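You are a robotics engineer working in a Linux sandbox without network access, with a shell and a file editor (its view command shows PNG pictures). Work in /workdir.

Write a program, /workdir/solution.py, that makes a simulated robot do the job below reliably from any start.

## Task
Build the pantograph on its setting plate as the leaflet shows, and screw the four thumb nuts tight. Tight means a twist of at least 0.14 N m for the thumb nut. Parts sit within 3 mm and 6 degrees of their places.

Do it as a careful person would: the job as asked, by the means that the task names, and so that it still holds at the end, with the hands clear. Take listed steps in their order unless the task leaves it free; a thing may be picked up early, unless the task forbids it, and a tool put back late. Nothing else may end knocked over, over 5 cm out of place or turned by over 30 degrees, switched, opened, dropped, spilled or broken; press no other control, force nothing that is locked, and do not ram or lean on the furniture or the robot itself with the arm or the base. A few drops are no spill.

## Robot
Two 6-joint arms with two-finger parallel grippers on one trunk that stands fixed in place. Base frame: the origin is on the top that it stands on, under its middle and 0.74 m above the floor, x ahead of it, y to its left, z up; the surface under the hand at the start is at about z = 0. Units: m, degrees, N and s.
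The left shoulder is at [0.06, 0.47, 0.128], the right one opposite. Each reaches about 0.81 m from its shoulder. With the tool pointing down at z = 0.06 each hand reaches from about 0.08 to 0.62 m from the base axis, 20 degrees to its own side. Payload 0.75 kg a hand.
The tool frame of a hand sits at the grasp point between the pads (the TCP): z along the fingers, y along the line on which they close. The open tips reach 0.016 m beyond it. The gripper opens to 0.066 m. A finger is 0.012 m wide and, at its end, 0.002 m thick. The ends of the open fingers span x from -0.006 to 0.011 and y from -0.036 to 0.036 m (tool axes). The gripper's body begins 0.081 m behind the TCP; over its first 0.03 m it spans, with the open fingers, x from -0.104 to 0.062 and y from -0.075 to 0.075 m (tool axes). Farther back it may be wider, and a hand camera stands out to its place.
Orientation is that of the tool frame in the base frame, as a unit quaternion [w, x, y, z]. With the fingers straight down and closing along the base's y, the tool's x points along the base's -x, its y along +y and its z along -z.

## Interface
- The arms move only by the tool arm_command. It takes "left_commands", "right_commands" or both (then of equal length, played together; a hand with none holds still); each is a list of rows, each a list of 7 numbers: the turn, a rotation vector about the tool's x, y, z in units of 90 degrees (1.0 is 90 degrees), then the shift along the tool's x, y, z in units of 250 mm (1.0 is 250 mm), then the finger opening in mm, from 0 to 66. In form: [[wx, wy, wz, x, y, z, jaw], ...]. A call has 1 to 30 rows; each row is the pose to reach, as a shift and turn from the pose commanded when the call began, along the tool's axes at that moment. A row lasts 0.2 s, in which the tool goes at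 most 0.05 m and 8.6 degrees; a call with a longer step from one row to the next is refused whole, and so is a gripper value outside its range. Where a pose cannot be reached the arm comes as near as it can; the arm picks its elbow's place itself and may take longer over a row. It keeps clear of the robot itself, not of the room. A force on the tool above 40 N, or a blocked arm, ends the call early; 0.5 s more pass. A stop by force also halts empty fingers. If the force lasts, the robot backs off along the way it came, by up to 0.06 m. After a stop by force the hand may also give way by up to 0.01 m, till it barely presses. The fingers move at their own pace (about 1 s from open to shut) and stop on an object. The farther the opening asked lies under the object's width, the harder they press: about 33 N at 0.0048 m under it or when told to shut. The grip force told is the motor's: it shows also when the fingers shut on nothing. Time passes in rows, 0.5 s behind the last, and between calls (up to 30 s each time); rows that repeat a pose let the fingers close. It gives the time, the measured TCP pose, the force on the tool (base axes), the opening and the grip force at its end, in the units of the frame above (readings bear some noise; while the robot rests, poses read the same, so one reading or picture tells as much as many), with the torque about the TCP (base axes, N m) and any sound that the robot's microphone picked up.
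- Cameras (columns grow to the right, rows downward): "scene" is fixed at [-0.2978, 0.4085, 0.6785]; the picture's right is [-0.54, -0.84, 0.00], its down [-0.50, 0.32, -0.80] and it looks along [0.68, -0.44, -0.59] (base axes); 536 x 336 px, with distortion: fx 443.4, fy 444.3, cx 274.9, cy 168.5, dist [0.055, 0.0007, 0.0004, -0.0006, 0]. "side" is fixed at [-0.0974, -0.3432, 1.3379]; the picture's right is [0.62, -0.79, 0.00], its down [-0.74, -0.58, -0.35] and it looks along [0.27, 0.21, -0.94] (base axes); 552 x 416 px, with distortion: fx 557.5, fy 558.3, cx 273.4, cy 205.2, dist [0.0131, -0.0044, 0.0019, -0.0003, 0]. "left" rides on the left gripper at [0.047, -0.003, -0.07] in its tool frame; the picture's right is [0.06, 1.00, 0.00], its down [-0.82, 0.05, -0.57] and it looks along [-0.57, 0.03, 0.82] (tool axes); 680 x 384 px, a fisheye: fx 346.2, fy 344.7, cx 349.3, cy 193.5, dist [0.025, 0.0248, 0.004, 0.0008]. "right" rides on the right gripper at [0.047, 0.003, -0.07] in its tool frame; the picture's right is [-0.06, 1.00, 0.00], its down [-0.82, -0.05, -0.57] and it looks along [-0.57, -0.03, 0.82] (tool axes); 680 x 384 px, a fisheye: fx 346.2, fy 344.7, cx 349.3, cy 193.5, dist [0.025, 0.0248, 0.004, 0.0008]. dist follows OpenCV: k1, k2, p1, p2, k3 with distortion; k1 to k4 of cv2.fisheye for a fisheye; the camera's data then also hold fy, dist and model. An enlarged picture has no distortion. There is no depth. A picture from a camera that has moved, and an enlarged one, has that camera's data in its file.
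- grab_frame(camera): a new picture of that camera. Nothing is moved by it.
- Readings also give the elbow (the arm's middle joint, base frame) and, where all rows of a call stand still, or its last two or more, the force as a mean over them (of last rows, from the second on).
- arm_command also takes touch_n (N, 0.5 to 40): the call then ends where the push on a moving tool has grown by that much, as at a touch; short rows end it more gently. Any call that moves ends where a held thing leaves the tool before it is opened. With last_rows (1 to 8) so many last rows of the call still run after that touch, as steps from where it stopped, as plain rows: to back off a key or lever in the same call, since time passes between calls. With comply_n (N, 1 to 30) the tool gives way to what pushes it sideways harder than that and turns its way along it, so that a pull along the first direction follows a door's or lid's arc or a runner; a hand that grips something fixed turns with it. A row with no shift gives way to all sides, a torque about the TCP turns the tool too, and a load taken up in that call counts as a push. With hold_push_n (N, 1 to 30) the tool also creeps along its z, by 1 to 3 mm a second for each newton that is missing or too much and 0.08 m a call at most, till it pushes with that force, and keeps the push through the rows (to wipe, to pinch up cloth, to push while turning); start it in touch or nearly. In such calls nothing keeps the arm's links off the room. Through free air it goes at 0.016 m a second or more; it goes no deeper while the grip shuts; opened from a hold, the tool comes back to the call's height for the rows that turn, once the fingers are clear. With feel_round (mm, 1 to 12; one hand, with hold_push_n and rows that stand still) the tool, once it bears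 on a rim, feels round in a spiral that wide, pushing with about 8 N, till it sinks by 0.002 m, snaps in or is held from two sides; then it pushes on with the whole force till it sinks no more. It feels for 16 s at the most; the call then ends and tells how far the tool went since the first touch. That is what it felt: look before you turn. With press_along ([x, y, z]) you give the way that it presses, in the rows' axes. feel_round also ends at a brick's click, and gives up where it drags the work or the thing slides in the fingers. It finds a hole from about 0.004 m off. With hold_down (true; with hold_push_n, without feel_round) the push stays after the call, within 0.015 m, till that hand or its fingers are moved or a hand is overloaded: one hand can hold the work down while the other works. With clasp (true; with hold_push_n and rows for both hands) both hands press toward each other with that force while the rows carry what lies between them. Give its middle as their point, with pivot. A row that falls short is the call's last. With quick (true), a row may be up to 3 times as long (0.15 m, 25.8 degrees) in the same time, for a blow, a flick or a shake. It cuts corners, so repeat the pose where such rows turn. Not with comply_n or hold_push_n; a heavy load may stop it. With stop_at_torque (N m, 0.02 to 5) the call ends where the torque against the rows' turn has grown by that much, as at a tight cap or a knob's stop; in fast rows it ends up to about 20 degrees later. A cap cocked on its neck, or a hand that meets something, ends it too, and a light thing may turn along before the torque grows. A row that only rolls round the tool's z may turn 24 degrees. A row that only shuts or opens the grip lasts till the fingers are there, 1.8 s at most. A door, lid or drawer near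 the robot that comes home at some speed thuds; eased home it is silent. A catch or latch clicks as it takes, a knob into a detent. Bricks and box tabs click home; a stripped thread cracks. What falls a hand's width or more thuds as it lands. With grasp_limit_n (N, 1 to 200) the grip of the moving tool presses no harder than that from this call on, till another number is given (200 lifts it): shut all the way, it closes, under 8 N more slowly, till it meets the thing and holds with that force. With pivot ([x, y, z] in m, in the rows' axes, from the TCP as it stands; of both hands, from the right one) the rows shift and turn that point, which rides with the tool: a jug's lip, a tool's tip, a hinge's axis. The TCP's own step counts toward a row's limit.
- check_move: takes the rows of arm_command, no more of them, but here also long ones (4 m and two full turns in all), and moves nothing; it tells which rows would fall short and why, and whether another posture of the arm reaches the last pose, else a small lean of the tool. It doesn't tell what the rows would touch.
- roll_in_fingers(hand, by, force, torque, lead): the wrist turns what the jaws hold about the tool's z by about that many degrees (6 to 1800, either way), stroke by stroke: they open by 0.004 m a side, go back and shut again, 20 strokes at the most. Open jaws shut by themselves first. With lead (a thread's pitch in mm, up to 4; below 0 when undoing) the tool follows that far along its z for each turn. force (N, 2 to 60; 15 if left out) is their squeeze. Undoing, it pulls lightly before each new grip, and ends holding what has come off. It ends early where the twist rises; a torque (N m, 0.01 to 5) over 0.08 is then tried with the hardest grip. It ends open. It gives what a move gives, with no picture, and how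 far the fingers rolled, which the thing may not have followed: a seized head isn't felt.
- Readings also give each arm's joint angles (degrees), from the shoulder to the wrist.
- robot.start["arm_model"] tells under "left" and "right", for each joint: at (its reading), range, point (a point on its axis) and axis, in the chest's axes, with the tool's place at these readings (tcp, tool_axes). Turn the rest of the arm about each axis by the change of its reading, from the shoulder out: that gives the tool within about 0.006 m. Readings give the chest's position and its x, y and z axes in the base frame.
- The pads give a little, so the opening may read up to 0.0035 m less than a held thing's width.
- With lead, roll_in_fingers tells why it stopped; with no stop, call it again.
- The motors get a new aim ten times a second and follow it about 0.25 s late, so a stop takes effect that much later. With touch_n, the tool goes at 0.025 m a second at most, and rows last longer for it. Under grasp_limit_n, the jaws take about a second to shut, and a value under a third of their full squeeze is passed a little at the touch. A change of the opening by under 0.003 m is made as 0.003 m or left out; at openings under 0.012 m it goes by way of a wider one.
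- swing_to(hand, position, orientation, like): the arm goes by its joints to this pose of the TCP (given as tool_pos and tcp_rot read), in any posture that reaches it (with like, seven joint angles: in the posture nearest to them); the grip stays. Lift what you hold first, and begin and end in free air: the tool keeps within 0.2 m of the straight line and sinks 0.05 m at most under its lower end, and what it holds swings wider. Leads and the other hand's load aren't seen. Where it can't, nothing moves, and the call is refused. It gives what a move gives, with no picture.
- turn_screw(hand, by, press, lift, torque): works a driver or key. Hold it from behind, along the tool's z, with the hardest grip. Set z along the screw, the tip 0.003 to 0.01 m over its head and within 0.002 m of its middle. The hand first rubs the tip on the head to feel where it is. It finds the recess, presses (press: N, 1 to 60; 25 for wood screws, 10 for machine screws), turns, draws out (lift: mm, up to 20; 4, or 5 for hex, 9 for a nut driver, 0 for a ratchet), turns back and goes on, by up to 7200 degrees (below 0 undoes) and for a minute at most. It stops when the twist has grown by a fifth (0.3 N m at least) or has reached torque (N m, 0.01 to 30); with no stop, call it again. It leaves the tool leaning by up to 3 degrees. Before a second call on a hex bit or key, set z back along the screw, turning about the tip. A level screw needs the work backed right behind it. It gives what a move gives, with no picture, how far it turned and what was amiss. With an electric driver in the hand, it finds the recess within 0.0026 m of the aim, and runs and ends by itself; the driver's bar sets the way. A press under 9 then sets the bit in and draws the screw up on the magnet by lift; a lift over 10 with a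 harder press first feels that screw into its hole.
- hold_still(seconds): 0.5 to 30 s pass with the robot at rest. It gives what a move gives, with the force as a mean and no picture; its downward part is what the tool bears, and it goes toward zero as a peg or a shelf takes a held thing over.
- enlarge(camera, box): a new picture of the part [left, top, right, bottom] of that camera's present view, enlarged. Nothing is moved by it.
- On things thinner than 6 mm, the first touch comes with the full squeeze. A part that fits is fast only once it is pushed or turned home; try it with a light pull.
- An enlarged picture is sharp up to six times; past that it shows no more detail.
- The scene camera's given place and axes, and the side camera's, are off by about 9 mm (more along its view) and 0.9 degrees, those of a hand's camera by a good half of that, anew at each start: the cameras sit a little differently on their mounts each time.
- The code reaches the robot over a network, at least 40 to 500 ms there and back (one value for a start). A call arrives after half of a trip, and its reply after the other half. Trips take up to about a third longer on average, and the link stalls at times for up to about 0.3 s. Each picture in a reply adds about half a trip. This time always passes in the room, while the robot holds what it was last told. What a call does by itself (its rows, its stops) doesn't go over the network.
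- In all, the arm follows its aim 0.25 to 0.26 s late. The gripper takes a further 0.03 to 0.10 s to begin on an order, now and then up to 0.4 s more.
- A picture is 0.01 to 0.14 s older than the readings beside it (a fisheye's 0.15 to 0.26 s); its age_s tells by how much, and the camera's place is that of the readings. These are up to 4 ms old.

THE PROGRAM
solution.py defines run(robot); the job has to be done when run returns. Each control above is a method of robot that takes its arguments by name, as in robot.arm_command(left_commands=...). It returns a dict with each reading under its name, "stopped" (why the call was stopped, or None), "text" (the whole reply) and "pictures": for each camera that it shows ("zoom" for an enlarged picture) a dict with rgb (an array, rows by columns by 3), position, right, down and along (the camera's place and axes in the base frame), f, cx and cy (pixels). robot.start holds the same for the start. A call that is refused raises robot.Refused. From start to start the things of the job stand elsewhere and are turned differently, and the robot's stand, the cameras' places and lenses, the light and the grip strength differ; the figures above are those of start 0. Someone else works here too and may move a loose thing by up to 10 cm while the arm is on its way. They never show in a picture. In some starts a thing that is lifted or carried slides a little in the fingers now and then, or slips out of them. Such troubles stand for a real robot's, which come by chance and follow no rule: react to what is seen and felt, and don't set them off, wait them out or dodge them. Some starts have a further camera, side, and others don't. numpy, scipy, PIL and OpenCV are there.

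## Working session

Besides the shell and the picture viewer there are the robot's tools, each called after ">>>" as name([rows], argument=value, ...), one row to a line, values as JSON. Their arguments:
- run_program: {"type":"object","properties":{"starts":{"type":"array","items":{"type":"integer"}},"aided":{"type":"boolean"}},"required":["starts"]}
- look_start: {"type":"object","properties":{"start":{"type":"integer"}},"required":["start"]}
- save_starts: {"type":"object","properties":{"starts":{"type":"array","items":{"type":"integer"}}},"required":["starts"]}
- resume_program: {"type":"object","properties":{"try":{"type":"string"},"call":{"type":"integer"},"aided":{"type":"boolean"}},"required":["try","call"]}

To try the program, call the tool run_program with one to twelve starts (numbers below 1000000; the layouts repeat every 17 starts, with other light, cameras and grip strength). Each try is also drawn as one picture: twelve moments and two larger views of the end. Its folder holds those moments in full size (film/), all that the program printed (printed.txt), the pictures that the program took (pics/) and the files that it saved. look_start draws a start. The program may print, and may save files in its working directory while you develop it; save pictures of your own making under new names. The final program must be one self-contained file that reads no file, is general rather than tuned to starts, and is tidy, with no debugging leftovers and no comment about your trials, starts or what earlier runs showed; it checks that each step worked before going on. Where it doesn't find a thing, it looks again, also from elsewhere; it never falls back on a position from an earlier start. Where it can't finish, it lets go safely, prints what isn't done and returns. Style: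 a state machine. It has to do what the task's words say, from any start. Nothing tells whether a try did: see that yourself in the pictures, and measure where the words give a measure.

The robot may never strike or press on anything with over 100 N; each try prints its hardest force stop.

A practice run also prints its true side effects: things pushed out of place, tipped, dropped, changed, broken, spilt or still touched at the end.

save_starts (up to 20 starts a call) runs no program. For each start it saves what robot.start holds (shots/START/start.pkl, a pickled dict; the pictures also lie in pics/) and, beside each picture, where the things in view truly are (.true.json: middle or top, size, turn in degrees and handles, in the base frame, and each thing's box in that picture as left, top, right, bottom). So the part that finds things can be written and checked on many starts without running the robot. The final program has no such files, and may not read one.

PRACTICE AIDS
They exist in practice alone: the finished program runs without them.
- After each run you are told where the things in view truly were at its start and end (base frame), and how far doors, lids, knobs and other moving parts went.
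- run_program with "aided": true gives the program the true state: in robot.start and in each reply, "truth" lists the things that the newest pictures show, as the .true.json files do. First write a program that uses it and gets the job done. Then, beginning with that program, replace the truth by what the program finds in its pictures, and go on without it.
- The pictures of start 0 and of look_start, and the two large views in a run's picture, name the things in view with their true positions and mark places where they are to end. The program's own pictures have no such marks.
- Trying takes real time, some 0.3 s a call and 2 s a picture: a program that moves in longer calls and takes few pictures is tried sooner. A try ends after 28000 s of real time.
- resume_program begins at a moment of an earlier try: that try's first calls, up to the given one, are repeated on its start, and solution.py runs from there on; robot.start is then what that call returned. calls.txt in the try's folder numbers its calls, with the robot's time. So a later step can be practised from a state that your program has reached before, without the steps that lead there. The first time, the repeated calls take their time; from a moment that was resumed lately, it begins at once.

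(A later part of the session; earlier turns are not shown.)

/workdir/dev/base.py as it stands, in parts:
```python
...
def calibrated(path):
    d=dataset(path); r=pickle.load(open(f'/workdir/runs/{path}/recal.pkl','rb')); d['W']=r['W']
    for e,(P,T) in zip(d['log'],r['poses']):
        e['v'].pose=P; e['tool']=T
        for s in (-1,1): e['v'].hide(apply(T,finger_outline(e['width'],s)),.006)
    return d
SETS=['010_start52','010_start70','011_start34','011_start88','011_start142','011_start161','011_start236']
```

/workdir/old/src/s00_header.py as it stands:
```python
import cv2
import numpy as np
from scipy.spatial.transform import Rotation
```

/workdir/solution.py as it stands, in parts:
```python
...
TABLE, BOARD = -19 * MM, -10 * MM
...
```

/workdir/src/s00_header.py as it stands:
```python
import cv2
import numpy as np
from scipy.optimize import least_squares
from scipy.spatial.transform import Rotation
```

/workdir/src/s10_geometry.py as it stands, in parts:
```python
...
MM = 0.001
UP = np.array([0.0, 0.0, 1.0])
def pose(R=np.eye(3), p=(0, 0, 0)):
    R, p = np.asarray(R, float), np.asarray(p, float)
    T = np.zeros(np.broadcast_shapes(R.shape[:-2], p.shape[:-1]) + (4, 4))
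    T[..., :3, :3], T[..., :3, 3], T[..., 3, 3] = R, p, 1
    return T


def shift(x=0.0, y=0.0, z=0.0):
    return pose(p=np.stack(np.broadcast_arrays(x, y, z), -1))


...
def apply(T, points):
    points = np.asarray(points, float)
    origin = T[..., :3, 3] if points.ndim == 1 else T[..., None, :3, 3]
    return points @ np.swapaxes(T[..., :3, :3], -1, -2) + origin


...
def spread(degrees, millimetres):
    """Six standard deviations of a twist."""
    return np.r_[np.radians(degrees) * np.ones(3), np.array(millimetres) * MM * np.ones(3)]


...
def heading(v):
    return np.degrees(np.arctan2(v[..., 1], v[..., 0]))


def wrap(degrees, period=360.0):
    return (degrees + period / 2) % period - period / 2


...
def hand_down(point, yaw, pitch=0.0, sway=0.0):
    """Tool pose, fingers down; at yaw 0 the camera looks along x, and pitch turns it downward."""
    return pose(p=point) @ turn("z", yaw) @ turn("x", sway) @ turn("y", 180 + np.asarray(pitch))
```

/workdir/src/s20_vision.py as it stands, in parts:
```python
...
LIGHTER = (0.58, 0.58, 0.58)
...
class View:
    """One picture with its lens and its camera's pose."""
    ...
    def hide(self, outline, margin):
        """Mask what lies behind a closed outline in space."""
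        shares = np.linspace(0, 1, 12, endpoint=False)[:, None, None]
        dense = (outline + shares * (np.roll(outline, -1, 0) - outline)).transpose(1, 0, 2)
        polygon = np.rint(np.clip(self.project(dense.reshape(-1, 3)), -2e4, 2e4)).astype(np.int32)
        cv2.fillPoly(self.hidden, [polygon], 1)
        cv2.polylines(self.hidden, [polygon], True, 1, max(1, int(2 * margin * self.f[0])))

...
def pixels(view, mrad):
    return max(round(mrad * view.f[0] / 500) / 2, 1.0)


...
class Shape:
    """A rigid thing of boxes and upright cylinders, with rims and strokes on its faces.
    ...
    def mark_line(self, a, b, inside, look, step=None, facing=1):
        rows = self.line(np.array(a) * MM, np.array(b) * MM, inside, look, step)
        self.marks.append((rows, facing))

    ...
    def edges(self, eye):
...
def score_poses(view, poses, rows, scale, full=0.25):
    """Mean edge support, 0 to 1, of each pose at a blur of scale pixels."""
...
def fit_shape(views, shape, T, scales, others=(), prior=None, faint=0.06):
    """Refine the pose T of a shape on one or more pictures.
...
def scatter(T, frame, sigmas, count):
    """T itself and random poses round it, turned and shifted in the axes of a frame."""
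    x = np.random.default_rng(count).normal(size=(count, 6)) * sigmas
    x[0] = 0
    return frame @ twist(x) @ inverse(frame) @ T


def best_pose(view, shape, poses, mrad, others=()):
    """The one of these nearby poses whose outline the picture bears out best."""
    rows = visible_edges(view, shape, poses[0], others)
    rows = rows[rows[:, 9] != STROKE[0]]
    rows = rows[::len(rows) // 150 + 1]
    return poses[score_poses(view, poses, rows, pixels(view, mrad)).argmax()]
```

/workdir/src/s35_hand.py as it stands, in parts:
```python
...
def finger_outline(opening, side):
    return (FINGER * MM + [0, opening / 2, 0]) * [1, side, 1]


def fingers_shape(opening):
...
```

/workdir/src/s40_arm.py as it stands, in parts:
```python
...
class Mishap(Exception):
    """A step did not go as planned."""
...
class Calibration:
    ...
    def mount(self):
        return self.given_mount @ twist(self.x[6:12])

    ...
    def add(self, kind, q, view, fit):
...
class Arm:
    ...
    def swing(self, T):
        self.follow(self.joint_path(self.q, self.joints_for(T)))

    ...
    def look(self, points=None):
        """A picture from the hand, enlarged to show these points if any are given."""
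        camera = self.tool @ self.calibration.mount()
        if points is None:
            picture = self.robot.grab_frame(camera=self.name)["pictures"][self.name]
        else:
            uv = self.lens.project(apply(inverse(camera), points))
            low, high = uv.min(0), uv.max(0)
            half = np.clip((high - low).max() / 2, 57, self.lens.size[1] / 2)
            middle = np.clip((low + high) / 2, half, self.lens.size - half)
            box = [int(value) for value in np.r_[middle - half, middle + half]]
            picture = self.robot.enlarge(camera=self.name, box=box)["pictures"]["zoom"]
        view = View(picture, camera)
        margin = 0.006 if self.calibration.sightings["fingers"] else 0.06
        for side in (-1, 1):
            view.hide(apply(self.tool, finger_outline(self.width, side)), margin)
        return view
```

View /workdir/tmp/a.png

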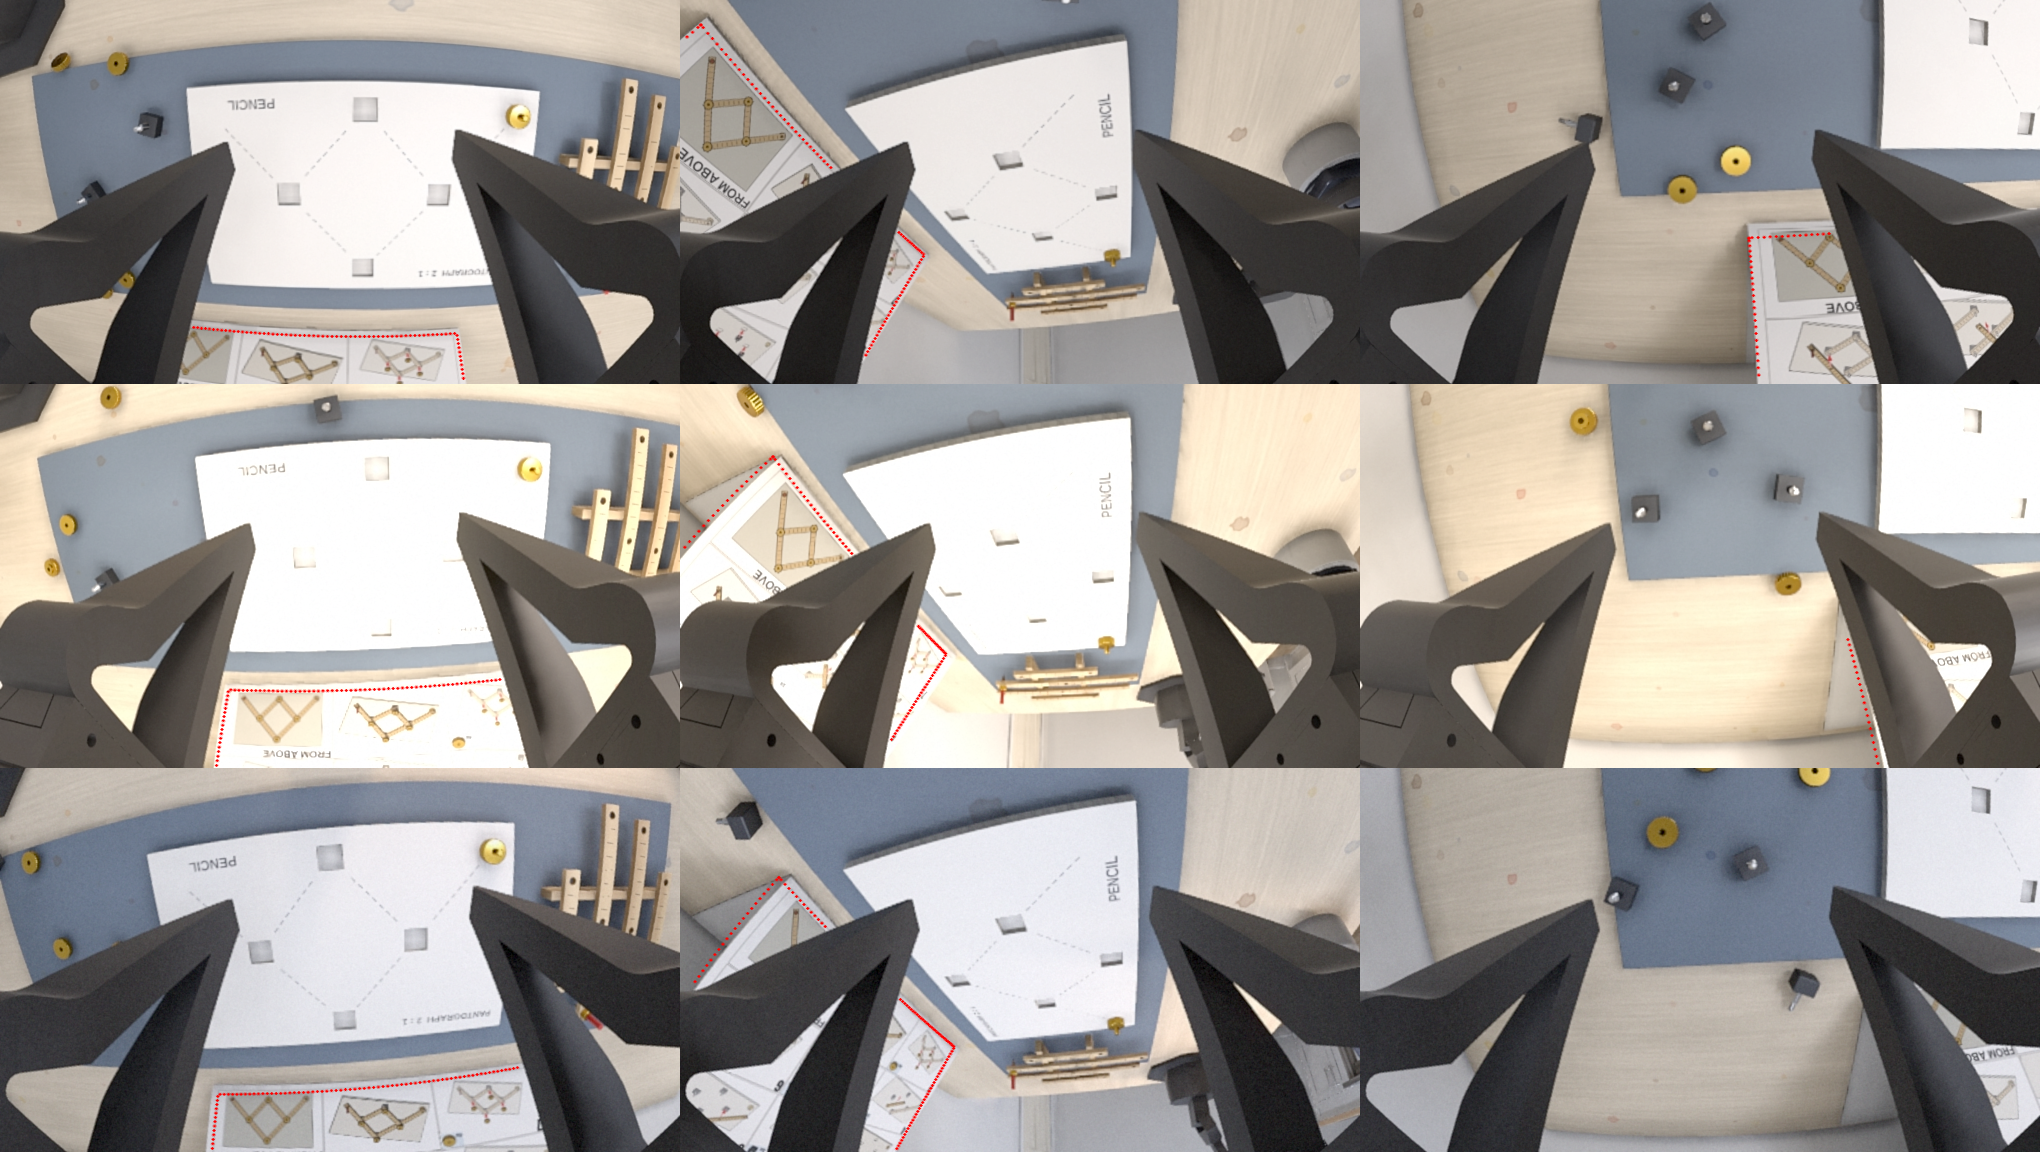

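```bash
cd /workdir && cat > src/s45_calibrate.py <<'EOF'
# ---------------------------------------------------------------- finding the plate

# Tool places (x, y toward the arm's own side, z) with yaw, pitch and sway for calibrating an arm.
TOUR = ((-0.07, 0.04, 0.24, 0, 15, 0), (-0.12, 0.06, 0.11, -10, -12, 0),
        (-0.05, 0.23, 0.15, -80, -20, 0), (-0.04, 0.09, 0.13, -55, 10, 22),
        (0.02, 0.07, 0.13, -150, 15, 0), (-0.03, 0.04, 0.12, -70, 0, -22),
        (-0.03, 0.02, 0.14, 70, 15, 0), (-0.01, 0.04, 0.065, -20, 10, 0))


def sight_setting(arm, view, others=(), doubt=0):
    """Fit plate and board in a picture and, if that is borne out, calibrate the arm further by it.

    doubt is 2 when their place is unknown, 1 when the camera's is still rough, else 0.
    """
    starts = [np.eye(4)]
    if doubt == 2:
        places = [shift(x, y) for x in (-0.05, 0.05) for y in (-0.08, 0.0, 0.08)]
        starts = [best_pose(view, SETTING, scatter(T, T, spread((2, 2, 9), (30, 35, 8)), 2000), 30) for T in places]
    fits = []
    for T in starts:
        if doubt:
            T = best_pose(view, SETTING, scatter(T, view.pose, spread(2.5, 8), 2000), 20)
            T = best_pose(view, SETTING, scatter(T, view.pose, spread(1.0, 4), 1000), 10)
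        fits.append(fit_shape([view], SETTING, T, (12, 12, 8, 6, 4, 3, 2, 2)[0 if doubt else 3:], others,
                              (T, view.pose, spread(1.0, 4) * (5 if doubt else 1))))
    fit = max(fits, key=lambda fit: fit.merit)
    if fit.support < 0.65 or fit.count < 80:
        return False
    arm.calibration.add("plate", view.q, view, fit)
    return True


def sight_fingers(arm):
    """Fit the open fingers, seen against the plate, to learn how the camera sits to them."""
    shape = fingers_shape(arm.width)
    corners = np.vstack([finger_outline(arm.width + 0.016, side)[1:6] for side in (-1, 1)])
    view = arm.look(apply(arm.tool, corners))
    view.hidden[:] = 0
    T = best_pose(view, shape, scatter(arm.tool, arm.tool, spread(0.5, 2.5), 2000), 10)
    fit = fit_shape([view], shape, T, (8, 6, 4, 3, 2, 2), prior=(T, np.eye(4), spread(1.5, 5)))
    if fit.support > 0.7:
        arm.calibration.add("fingers", arm.q, view, fit)
    return fit.support > 0.7


def calibrate(arm, first_stop):
    """Take an arm's camera round the plate; gives the pictures, each with its true pose."""
    side = 1 if arm.name == "left" else -1
    views, sightings = [], arm.calibration.sightings
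    for x, y, z, yaw, pitch, sway in TOUR:
        T = hand_down((x, side * y, z), side * yaw, pitch, side * sway)
        arm.swing(T if views else first_stop @ T)
        views.append(arm.look())
        known = len(sightings["plate"])
        if not sight_setting(arm, views[-1], doubt=(known < 1) + (known < 5)) and not known:
            raise Mishap(f"the {arm.name} camera does not see the plate")
    if not sight_fingers(arm):
        arm.swing(hand_down((-0.02, side * 0.06, 0.07), side * 20, 10))
        if not sight_fingers(arm):
            raise Mishap(f"the {arm.name} camera does not see its fingers")
    for index, view in enumerate(views):
        arm.update(view)
        sightings["plate"] = [row for row in sightings["plate"] if row[0] is not view.q]
        sight_setting(arm, view)
    if len(sightings["plate"]) < 6:
        raise Mishap(f"the {arm.name} camera saw the plate too seldom")
    return [arm.update(view) for view in views]


def find_leaflet(views):
    """Pose of the foot of the leaflet, which leans behind the board, by its outline."""
    shape = Shape(12 * MM)
    for a, b, inside in (((-16, -210, 2), (-16, 210, 2), (1, 0, 0)),
                         ((-16, -210, 2), (170, -210, 2), (0, 1, 0)), ((-16, 210, 2), (170, 210, 2), (0, -1, 0)),
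                         ((0, -210, 2), (90, -210, 180), (0, 1, 0)), ((0, 210, 2), (90, 210, 180), (0, -1, 0))):
        shape.mark_line(a, b, inside, (-0.75, 0, 0.66))
    rows = shape.edges(UP)
    T = shift(0.2, 0, TABLE)
    for sigmas, mrad in (((0, 0, 2), (15, 70, 0)), 25), (((0, 0, 1), (5, 10, 0)), 12), (((0, 0, 0.4), (2, 3, 0)), 7):
        poses = scatter(T, T, spread(*sigmas), 600)
        T = poses[sum(score_poses(view, poses, rows, pixels(view, mrad), 0.1) for view in views).argmax()]
    return T
EOF
python3 - <<'EOF'
p='/workdir/src/s40_arm.py'; s=open(p).read()
a=s.index("        view = View(picture, camera)")
s=s[:a]+'''        view = View(picture, camera)
        view.q, view.opening = self.q, self.width
        return self.update(view)

    def update(self, view):
        """Give a picture its pose and the mask of the fingers by the present calibration."""
        tool = self.calibration.tool(view.q)
        view.pose = tool @ self.calibration.mount()
        view.hidden[:] = 0
        margin = 0.006 if self.calibration.sightings["fingers"] else 0.06
        for side in (-1, 1):
            view.hide(apply(tool, finger_outline(view.opening, side)), margin)
        return view
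'''
open(p,'w').write(s)
EOF
cd dev; cat > a16.py <<'EOF'
from base import *
for n in SETS:
    d=calibrated(n); t=[t for t in d['things'] if 'leaf' in t['name']][0]; lf=apply(d['W'],t['centre'])
    es=[e['v'] for e in d['log'] if e['v'].fisheye and e['tag']=='cal']; t0=time.time()
    T=find_leaflet(es[:4]+es[8:12]); print(n,(T[:3,3]-lf+[.08,0,0])[:2]*1e3,heading(T[:3,0]),wrap(t['yaw']+90+heading(d['W'][:3,0])),'%.1fs'%(time.time()-t0))
EOF
python3 a16.py
```

```text
010_start52 [1.27 2.86] -0.4513517817145012 0.0 0.9s
010_start70 [ 0.93 -1.43] 0.25458319399422624 0.0 0.7s
011_start34 [-39.45  29.57] 0.11543073002270288 0.0 0.9s
011_start88 [  2.55 122.36] 0.38615433431740986 0.0 1.0s
011_start142 [-45.09  30.81] 0.011993695390858258 2.0 1.0s
011_start161 [0.07 1.79] -1.1843948250736442 -1.0 1.0s
011_start236 [1.54 4.49] -0.0048184382578629215 0.0 0.7s
```

```bash
cd /workdir && python3 - <<'EOF'
p='/workdir/src/s45_calibrate.py'; s=open(p).read()
a=s.index("    shape = Shape(12 * MM)")
s=s[:a]+'''    shape, whiter = Shape(12 * MM), (-0.55, -0.15, 0.82)
    shape.mark_line((-16, -210, 2), (-16, 210, 2), (1, 0, 0), whiter, 25 * MM)
    for side in (-1, 1):
        for end, look in (((170, 210 * side, 2), whiter), ((90, 210 * side, 180), LIGHTER)):
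            shape.mark_line((0, 210 * side, 2), end, (0, -side, 0), look)
    rows = shape.edges(UP)

    def best(poses, mrad):
        return poses[sum(score_poses(view, poses, rows, pixels(view, mrad), 0.1) for view in views).argmax()]

    x, y = np.meshgrid(np.arange(0.175, 0.24, 0.008), np.arange(-0.2, 0.2, 0.005))
    T = best(shift(x.ravel(), y.ravel(), TABLE), 20)
    return best(scatter(T, T, spread((0, 0, 1.2), (4, 4, 0)), 500), 10)
'''
open(p,'w').write(s)
EOF
cd dev; python3 a16.py
```

```text
010_start52 [-0.46 -0.69] -0.3871388822383847 0.0 0.6s
010_start70 [1.55 0.38] 0.251354595160313 0.0 0.5s
011_start34 [-0.34  0.88] 0.5382320298353903 0.0 0.5s
011_start88 [5.34 0.19] -0.6322330206961139 0.0 0.6s
011_start142 [ 4.68 -6.89] 0.4487285448162157 2.0 0.5s
011_start161 [1.07 1.67] -1.6749476071668532 -1.0 0.5s
011_start236 [0.73 2.6 ] -0.12612975930292344 0.0 0.5s
```

```bash
cd /workdir; ls; wc -l src/*.py dev/*.py; cat build.sh
```

```text
__pycache__
build.sh
dev
old
pics
runs
shots
solution.py
src
start0
tmp
    4 src/s00_header.py
  107 src/s10_geometry.py
  354 src/s20_vision.py
   74 src/s30_models.py
   34 src/s35_hand.py
   41 src/s38_kinds.py
  216 src/s40_arm.py
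   84 src/s45_calibrate.py
  185 src/s50_finding.py
   57 src/s60_space.py
   26 dev/a1.py
    5 dev/a10.py
   15 dev/a11.py
   10 dev/a12.py
   21 dev/a13.py
   16 dev/a14.py
    5 dev/a15.py
    5 dev/a16.py
   14 dev/a2.py
    7 dev/a3.py
   23 dev/a4.py
    8 dev/a5.py
   23 dev/a6.py
   24 dev/a7.py
   38 dev/a8.py
    5 dev/a9.py
   39 dev/base.py
   21 dev/common.py
   24 dev/dims.py
   20 dev/layouts.py
   25 dev/m3.py
   54 dev/m4.py
   27 dev/recal.py
 1611 total
#!/bin/bash
# usage: build.sh [dev_main ...]   (no argument: the final program)
cd /workdir
{ cat src/s00_header.py; for p in $(ls src/s[1-8]*.py); do printf '\n\n'; cat $p; done
  if [ $# = 0 ]; then printf '\n\n'; cat src/s90_*.py; else for m in "$@"; do printf '\n\n'; cat $m; done; fi; } > solution.py
python3 -m py_compile solution.py
```

```bash
cd /workdir; cat src/s00*.py src/s10*.py src/s20*.py
```

```text
import cv2
import numpy as np
from scipy.optimize import least_squares
from scipy.spatial.transform import Rotation
# ---------------------------------------------------------------- geometry
# Poses are 4 x 4 matrices; most helpers also take stacks of them.

MM = 0.001
UP = np.array([0.0, 0.0, 1.0])


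def pose(R=np.eye(3), p=(0, 0, 0)):
    R, p = np.asarray(R, float), np.asarray(p, float)
    T = np.zeros(np.broadcast_shapes(R.shape[:-2], p.shape[:-1]) + (4, 4))
    T[..., :3, :3], T[..., :3, 3], T[..., 3, 3] = R, p, 1
    return T


def shift(x=0.0, y=0.0, z=0.0):
    return pose(p=np.stack(np.broadcast_arrays(x, y, z), -1))


def inverse(T):
    R = np.swapaxes(T[..., :3, :3], -1, -2)
    return pose(R, -(R @ T[..., :3, 3:])[..., 0])


def apply(T, points):
    points = np.asarray(points, float)
    origin = T[..., :3, 3] if points.ndim == 1 else T[..., None, :3, 3]
    return points @ np.swapaxes(T[..., :3, :3], -1, -2) + origin


def rotation(vector):
    vector = np.asarray(vector, float)
    return Rotation.from_rotvec(vector.reshape(-1, 3)).as_matrix().reshape(vector.shape + (3,))


def rotvec(R):
    return Rotation.from_matrix(R.reshape(-1, 3, 3)).as_rotvec().reshape(R.shape[:-1])


def turn(axis, degrees):
    """Pose that turns about the x, y or z axis."""
    return pose(rotation(np.radians(degrees)[..., None] * np.eye(3)["xyz".index(axis)]))


def twist(x):
    """Pose from a rotation vector and a shift."""
    return pose(rotation(x[..., :3]), x[..., 3:])


def untwist(T):
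    return np.concatenate([rotvec(T[..., :3, :3]), T[..., :3, 3]], -1)


def adjoint(T):
    """Carries small twists from the frame T into the frame that T is given in."""
    R = T[:3, :3]
    return np.block([[R, np.zeros((3, 3))], [np.cross(T[:3, 3], R.T).T, R]])


def spread(degrees, millimetres):
    """Six standard deviations of a twist."""
    return np.r_[np.radians(degrees) * np.ones(3), np.array(millimetres) * MM * np.ones(3)]


def length(v):
    return np.linalg.norm(v, axis=-1)


def unit(v):
    return v / np.maximum(length(v), 1e-12)[..., None]


def angle_between(a, b):
    return np.degrees(np.arccos(np.clip((unit(a) * unit(b)).sum(-1), -1, 1)))


def heading(v):
    return np.degrees(np.arctan2(v[..., 1], v[..., 0]))


def wrap(degrees, period=360.0):
    return (degrees + period / 2) % period - period / 2


def turn_onto(a, b):
    """The least rotation that takes direction a to direction b."""
    axis = np.cross(unit(a), unit(b) + [1e-9, 2e-9, 0])
    return rotation(unit(axis) * np.radians(angle_between(a, b))[..., None])


def raised(T, dz):
    return shift(z=dz) @ T


def blend(A, B, shares):
    """The poses that lie these shares of the way from A to B."""
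    return A @ twist(np.asarray(shares)[..., None] * untwist(inverse(A) @ B))


def distance(A, B):
    """Shift (m) and turn (degrees) between two poses."""
    x = untwist(inverse(A) @ B)
    return length(x[..., 3:]), np.degrees(length(x[..., :3]))


def hand_down(point, yaw, pitch=0.0, sway=0.0):
    """Tool pose, fingers down; at yaw 0 the camera looks along x, and pitch turns it downward."""
    return pose(p=point) @ turn("z", yaw) @ turn("x", sway) @ turn("y", 180 + np.asarray(pitch))
# ---------------------------------------------------------------- pictures and edge fitting

# How an edge shows: the step in (log R, log G, log B) from outside to inside.
ANY = (0.0, 0.0, 0.0)
LIGHTER = (0.58, 0.58, 0.58)
DARKER = (-0.58, -0.58, -0.58)
BLACKER = (-0.3, -0.5, -0.8)
YELLOWER = (0.7, 0.2, -0.9)
BLUER = (-0.9, -0.2, 0.6)
REDDER = (0.7, -0.6, -0.5)
STROKE = (9.0, 9.0, 9.0)  # a thin dark line instead of a step


class View:
    """One picture with its lens and its camera's pose."""

    def __init__(self, picture, camera):
        self.rgb = picture["rgb"]
        self.size = np.array(self.rgb.shape[1::-1])
        self.pose = camera
        self.f = np.array([picture["f"], picture.get("fy", picture["f"])])
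        self.c = np.array([picture["cx"], picture["cy"]])
        self.fisheye = picture.get("model") == "fisheye"
        self.k = np.array(picture.get("dist", np.zeros(4)), float)
        self.hidden = np.zeros(self.rgb.shape[:2], np.uint8)
        self.blurred = {}

    def bend(self, theta):
        t2 = theta * theta
        k = self.k
        return theta * (1 + t2 * (k[0] + t2 * (k[1] + t2 * (k[2] + t2 * k[3]))))

    def project(self, points):
        P = (points - self.pose[:3, 3]) @ self.pose[:3, :3]
        if self.fisheye:
            r = np.hypot(P[..., 0], P[..., 1]) + 1e-12
            theta = np.minimum(np.arctan2(r, P[..., 2]), 1.6)
            return P[..., :2] * (self.bend(theta) / r)[..., None] * self.f + self.c
        return P[..., :2] / np.maximum(P[..., 2:], 1e-3) * self.f + self.c

    def rays(self, uv):
        m = (np.asarray(uv, float) - self.c) / self.f
        d = length(m) + 1e-12
        table = np.linspace(0, 1.6, 800)
        theta = np.interp(d, self.bend(table), table) if self.fisheye else np.arctan(d)
        ray = np.concatenate([m * (np.sin(theta) / d)[..., None], np.cos(theta)[..., None]], -1)
        return ray @ self.pose[:3, :3].T

    def on_level(self, uv, z):
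        """Where the sight lines through these pixel places come down to the height z."""
        rays = self.rays(uv)
        return self.pose[:3, 3] + rays * (z - self.pose[2, 3]) / np.minimum(rays[..., 2:], -1e-3)

    def hide(self, outline, margin):
        """Mask what lies behind a closed outline in space."""
        shares = np.linspace(0, 1, 12, endpoint=False)[:, None, None]
        dense = (outline + shares * (np.roll(outline, -1, 0) - outline)).transpose(1, 0, 2)
        polygon = np.rint(np.clip(self.project(dense.reshape(-1, 3)), -2e4, 2e4)).astype(np.int32)
        cv2.fillPoly(self.hidden, [polygon], 1)
        cv2.polylines(self.hidden, [polygon], True, 1, max(1, int(2 * margin * self.f[0])))

    def log_colour(self, sigma):
        sigma = max(sigma, 0.6)
        if sigma not in self.blurred:
            smooth = cv2.GaussianBlur(self.rgb.astype(np.float32), (0, 0), sigma)
            self.blurred[sigma] = np.log(smooth + 20.0)
        return self.blurred[sigma]

    def shows(self, uv, border=2):
        """Which pixel places lie inside the picture and are not behind a finger."""
        inside = ((uv > border) & (uv < self.size - 1 - border)).all(-1)
        ij = np.clip(np.rint(uv), 0, self.size - 1).astype(int)
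        return inside & (self.hidden[ij[..., 1], ij[..., 0]] == 0)


def pixels(view, mrad):
    return max(round(mrad * view.f[0] / 500) / 2, 1.0)


def sample(image, uv):
    """Bilinear samples at a 2-D array of pixel places."""
    uv = uv.astype(np.float32)
    return cv2.remap(image, uv[..., 0], uv[..., 1], cv2.INTER_LINEAR,
                     borderMode=cv2.BORDER_REPLICATE)


class Shape:
    """A rigid thing of boxes and upright cylinders, with rims and strokes on its faces.

    edges() gives rows of: point, tangent, direction to the inside, look.
    """

    def __init__(self, step):
        self.step = step
        self.boxes, self.cylinders, self.marks = [], [], []

    def box(self, low, high, look, crease=ANY):
        self.boxes.append((np.array(low, float) * MM, np.array(high, float) * MM, look, crease))

    def cylinder(self, x, y, z0, z1, r, look, crease=ANY):
        self.cylinders.append((np.array([x, y, z0, z1, r]) * MM, look, crease))

    def line(self, a, b, inside, look, step=None):
        count = max(2, int(round(np.linalg.norm(b - a) / (step or self.step))))
        rows = np.empty((count, 12))
        rows[:, :3] = a + (np.arange(count)[:, None] + 0.5) / count * (b - a)
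        rows[:, 3:] = np.r_[unit(b - a), inside, look]
        return rows

    def circle(self, x, y, z, r, look, count=12):
        count = max(count, int(round(2 * np.pi * r / self.step)))
        a = (np.arange(count) + 0.5) * 2 * np.pi / count
        out = np.stack([np.cos(a), np.sin(a), 0 * a], 1)
        return np.hstack([[x, y, z] + r * out, np.cross(UP, out), -out, np.tile(look, (count, 1))])

    def mark_line(self, a, b, inside, look, step=None, facing=1):
        rows = self.line(np.array(a) * MM, np.array(b) * MM, inside, look, step)
        self.marks.append((rows, facing))

    def mark_circle(self, x, y, z, r, look, facing=1, count=12):
        self.marks.append((self.circle(x * MM, y * MM, z * MM, r * MM, look, count), facing))

    def box_edges(self, eye, low, high, look, crease):
        ends = (low, high)
        for along, i, j in ((0, 1, 2), (1, 0, 2), (2, 0, 1)):
            for si, sj in ((0, 0), (0, 1), (1, 0), (1, 1)):
                a = low.copy()
                a[i], a[j] = ends[si][i], ends[sj][j]
                sees_i = (eye[i] - a[i]) * (2 * si - 1) > 0
                sees_j = (eye[j] - a[j]) * (2 * sj - 1) > 0
                style = crease if sees_i and sees_j else look
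                if (sees_i or sees_j) and style is not None:
                    b = a.copy()
                    b[along] = high[along]
                    inside = np.zeros(3)
                    inside[i], inside[j] = 1 - 2 * si, 1 - 2 * sj
                    yield self.line(a, b, inside, style)

    def cylinder_edges(self, eye, size, look, crease):
        x, y, z0, z1, r = size
        if look is None:
            return
        for z, sign in ((z0, -1), (z1, 1)):
            rows = self.circle(x, y, z, r, look)
            sees_side = ((rows[:, :3] - eye) * rows[:, 6:9]).sum(1) > 0
            rows[:, 8] = -sign
            if (eye[2] - z) * sign <= 0:
                yield rows[sees_side]
            elif crease is None:
                yield rows[~sees_side]
            else:
                rows[sees_side, 9:] = crease
                yield rows
        away = np.hypot(eye[0] - x, eye[1] - y)
        if away > r * 1.05:
            middle = np.arctan2(eye[1] - y, eye[0] - x)
            for a in middle + np.arccos(r / away) * np.array([-1, 1]):
                out = np.array([np.cos(a), np.sin(a), 0])
                yield self.line([x, y, z0] + r * out, [x, y, z1] + r * out, -out, look)

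    def edges(self, eye):
        parts = [rows for rows, facing in self.marks if (eye[2] - rows[0, 2]) * facing > 0]
        for box in self.boxes:
            parts.extend(self.box_edges(eye, *box))
        for cylinder in self.cylinders:
            parts.extend(self.cylinder_edges(eye, *cylinder))
        rows = np.vstack(parts)
        return rows[~self.covers(rows[:, :3], eye, -0.1 * MM)]

    def covers(self, points, eye, grow):
        """Which sight lines from the points to the eye pass through this shape."""
        d = eye - points
        d = np.where(np.abs(d) < 1e-9, 1e-9, d)
        hit = np.zeros(len(points), bool)
        for low, high, _, _ in self.boxes:
            a, b = (low - grow - points) / d, (high + grow - points) / d
            hit |= np.maximum(np.minimum(a, b).max(1), 0) < np.minimum(np.maximum(a, b).min(1), 1)
        for (x, y, z0, z1, r), _, _ in self.cylinders:
            a, b = (z0 - grow - points[:, 2]) / d[:, 2], (z1 + grow - points[:, 2]) / d[:, 2]
            first, last = np.maximum(np.minimum(a, b), 0), np.minimum(np.maximum(a, b), 1)
            flat = points[:, :2] - [x, y]
            s = -(flat * d[:, :2]).sum(1) / (d[:, :2] ** 2).sum(1)
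            nearest = flat + np.clip(s, first, np.maximum(first, last))[:, None] * d[:, :2]
            hit |= (first < last) & (np.linalg.norm(nearest, axis=1) < r + grow)
        return hit

    def hull(self):
        """Points along the edges of the boxes and round the rims of the cylinders."""
        points = []
        for low, high, _, _ in self.boxes:
            for x in np.linspace(low[0], high[0], int((high - low)[0] / 0.02) + 2):
                points += [(x, y, z) for y in (low[1], high[1]) for z in (low[2], high[2])]
        for (x, y, z0, z1, r), _, _ in self.cylinders:
            around = np.radians(np.arange(0, 360, 30 if r > 0.01 else 90))
            points += [(x + r * np.cos(a), y + r * np.sin(a), z) for a in around for z in (z0, z1)]
        return np.array(points)

    def gap(self, points):
        """How far points lie outside this shape (below zero: inside)."""
        gaps = [np.maximum(low - points, points - high) for low, high, _, _ in self.boxes]
        for (x, y, z0, z1, r), _, _ in self.cylinders:
            gaps.append(np.stack([length(points[..., :2] - [x, y]) - r,
                                  np.maximum(z0 - points[..., 2], points[..., 2] - z1)], -1))
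        return np.min([length(np.maximum(d, 0)) + np.minimum(d.max(-1), 0) for d in gaps], 0)


def visible_edges(view, shape, T, others=()):
    """Edge samples of a shape at T that other (shape, pose, margin) triples leave free."""
    eye = view.pose[:3, 3]
    rows = shape.edges(apply(inverse(T), eye))
    for other, place, margin in others:
        back = inverse(place)
        rows = rows[~other.covers(apply(back @ T, rows[:, :3]), apply(back, eye), margin)]
    return rows


def project_edges(view, T, rows):
    """Pixel places and inward picture normals of edge samples; T may be a stack of poses."""
    uv = view.project(apply(T, rows[:, :3]))
    along = unit(view.project(apply(T, rows[:, :3] + 1e-4 * rows[:, 3:6])) - uv)
    inward = view.project(apply(T, rows[:, :3] + 1e-4 * rows[:, 6:9])) - uv
    normal = np.stack([-along[..., 1], along[..., 0]], -1)
    return uv, normal * np.where((inward * normal).sum(-1) < 0, -1, 1)[..., None]


def edge_strength(outer, middle, inner, look):
    """How strongly log colours across an edge show the look that it should have."""
    step = inner - outer
    signed = (step * look).sum(-1)
    stroke = 1.7 * (np.minimum(inner, outer) - middle).sum(-1)
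    plain = np.linalg.norm(step, axis=-1)
    return np.where(look[..., 0] == STROKE[0], stroke, np.where(look.any(-1), signed, plain))


def score_poses(view, poses, rows, scale, full=0.25):
    """Mean edge support, 0 to 1, of each pose at a blur of scale pixels."""
    image = view.log_colour(0.7 * scale)
    scores = []
    for i in range(0, len(poses), 500):
        uv, normal = project_edges(view, poses[i:i + 500], rows)
        colours = [sample(image, uv + k * 1.3 * scale * normal) for k in (-1, 0, 1)]
        support = np.tanh(np.maximum(edge_strength(*colours, rows[None, :, 9:]), 0) / full)
        scores.append(np.where(view.shows(uv), support, 0.15).mean(1))
    return np.concatenate(scores)


def match_edges(view, T, rows, scale):
    """Look along each sample's normal for its edge.

    Gives the rows in view, their normals, offsets (px), strengths and which side is burnt out.
    """
    uv, normal = project_edges(view, T, rows)
    keep = view.shows(uv) & view.shows(uv + 3 * scale * normal) & view.shows(uv - 3 * scale * normal)
    rows, uv, normal = rows[keep], uv[keep], normal[keep]
    if not len(rows):
        return rows, normal, np.zeros(0), np.zeros(0), np.zeros(0)
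    image = view.log_colour(0.7 * scale)
    k = np.arange(-13, 14) * 0.5 * scale
    across = uv[:, None] + k[None, :, None] * normal[:, None]
    side = 1.2 * scale * normal[:, None, ::-1] * [1, -1]
    profile = (sample(image, across) + sample(image, across + side) + sample(image, across - side)) / 3
    look = rows[:, None, 9:]
    stroke = look[..., 0] == STROKE[0]
    strength = np.where(stroke, edge_strength(profile[:, :-10], profile[:, 5:-5], profile[:, 10:], look),
                        edge_strength(profile[:, 3:-7], profile[:, 5:-5], profile[:, 7:-3], look))
    k = k[5:-5]
    a, b, c = strength[:, :-2], strength[:, 1:-1], strength[:, 2:]
    liking = np.sqrt(np.maximum(b, 0)) * np.exp(-0.5 * (k[1:-1] / (2.8 * scale)) ** 2)
    liking *= (b >= a) & (b >= c)
    n, best = np.arange(len(rows)), liking.argmax(1)
    offset = k[best + 1] + 0.5 * scale * peak_offset(a[n, best], b[n, best], c[n, best])
    # The log picture shifts a blurred edge to its dark side; the linear one does not.
    linear = np.exp(profile).sum(-1)
    slope = np.where(stroke, -linear[:, 5:-5], np.abs(linear[:, 7:-3] - linear[:, 3:-7]))
    near = np.clip(best[:, None] + 1 + np.arange(-2, 3), 1, len(k) - 2)
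    top = near[n, slope[n[:, None], near].argmax(1)]
    before, peak, after = (slope[n, top + step] for step in (-1, 0, 1))
    sharp = (peak >= np.maximum(before, after)) & (peak > 0.35 * b[n, best] * linear[n, top + 5])
    offset = np.where(sharp, k[top] + 0.5 * scale * peak_offset(before, peak, after), offset)
    burnt = np.clip((linear - 3 * 262) / 30, 0, 1)
    return (rows, normal, offset, np.where(liking[n, best] > 0, b[n, best], 0),
            burnt[n, best + 11] - burnt[n, best + 1])


def peak_offset(a, b, c):
    return np.clip(0.5 * (a - c) / np.minimum(a - 2 * b + c, -1e-6), -0.5, 0.5)


class Fit:
    """A fitted pose with its support (share of edges found) and its information matrix."""

    def __init__(self, T, support, count, information):
        self.T, self.support, self.count, self.information = T, support, count, information
        self.merit = (support - 0.4) * count


def fit_shape(views, shape, T, scales, others=(), prior=None, faint=0.06):
    """Refine the pose T of a shape on one or more pictures.

    scales are blurs in milliradians, coarse to fine; prior is (pose, frame in it, six sigmas).
    A seventh unknown takes up how far burnt-out areas bloom over their edges.
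    """
    for mrad in scales:
        columns = []
        for view in views:
            scale = pixels(view, mrad)
            rows = visible_edges(view, shape, T, others)
            seen, normal, offset, strength, burnt = match_edges(view, T, rows, scale)
            P = apply(T, seen[:, :3])
            uv = view.project(P)
            slope = np.stack([((view.project(P + 1e-5 * e) - uv) * normal).sum(1) / 1e-5
                              for e in T[:3, :3].T], 1)
            columns.append((np.c_[np.cross(seen[:, :3], slope), slope, burnt], offset,
                            np.clip(strength / faint - 0.7, 0, 1), np.full(len(seen), scale),
                            seen[:, 9] != STROKE[0]))
        J, r, w, tolerance, sure = (np.concatenate(column) for column in zip(*columns))
        if w[sure].sum() < 8:
            return Fit(T, 0.0, sure.sum(), np.zeros((6, 6)))
        A, b = np.eye(7), np.zeros(7)
        A[:6, :6], b[:6] = prior_terms(T, prior)
        x = np.zeros(7)
        for width in (3.0, 2.0, 1.2, 0.8, 0.6, 0.6):
            weight = w / (1 + ((r - J @ x) / (width * tolerance)) ** 2) ** 2 / tolerance ** 2
            H = J.T @ (J * weight[:, None])
            x = np.linalg.solve(H + A, J.T @ (weight * r) + b)
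        T = T @ twist(x[:6])
    found = (w * (np.abs(r - J @ x) < tolerance))[sure]
    return Fit(T, found.mean(), len(found), H[:6, :6] - np.outer(H[6, :6], H[6, :6]) / (H[6, 6] + 1))


def prior_terms(T, prior):
    damping = np.diag(spread(30, 50) ** -2)
    if prior is None:
        return damping, np.zeros(6)
    expected, frame, sigmas = prior
    steps = twist(1e-5 * np.vstack([np.zeros(6), np.eye(6)]))
    errors = untwist(inverse(expected @ frame) @ T @ steps @ frame) / sigmas
    J = (errors[1:] - errors[0]).T / 1e-5
    return J.T @ J + damping, -J.T @ errors[0]


def scatter(T, frame, sigmas, count):
    """T itself and random poses round it, turned and shifted in the axes of a frame."""
    x = np.random.default_rng(count).normal(size=(count, 6)) * sigmas
    x[0] = 0
    return frame @ twist(x) @ inverse(frame) @ T


def best_pose(view, shape, poses, mrad, others=()):
    """The one of these nearby poses whose outline the picture bears out best."""
    rows = visible_edges(view, shape, poses[0], others)
    rows = rows[rows[:, 9] != STROKE[0]]
    rows = rows[::len(rows) // 150 + 1]
    return poses[score_poses(view, poses, rows, pixels(view, mrad)).argmax()]
```

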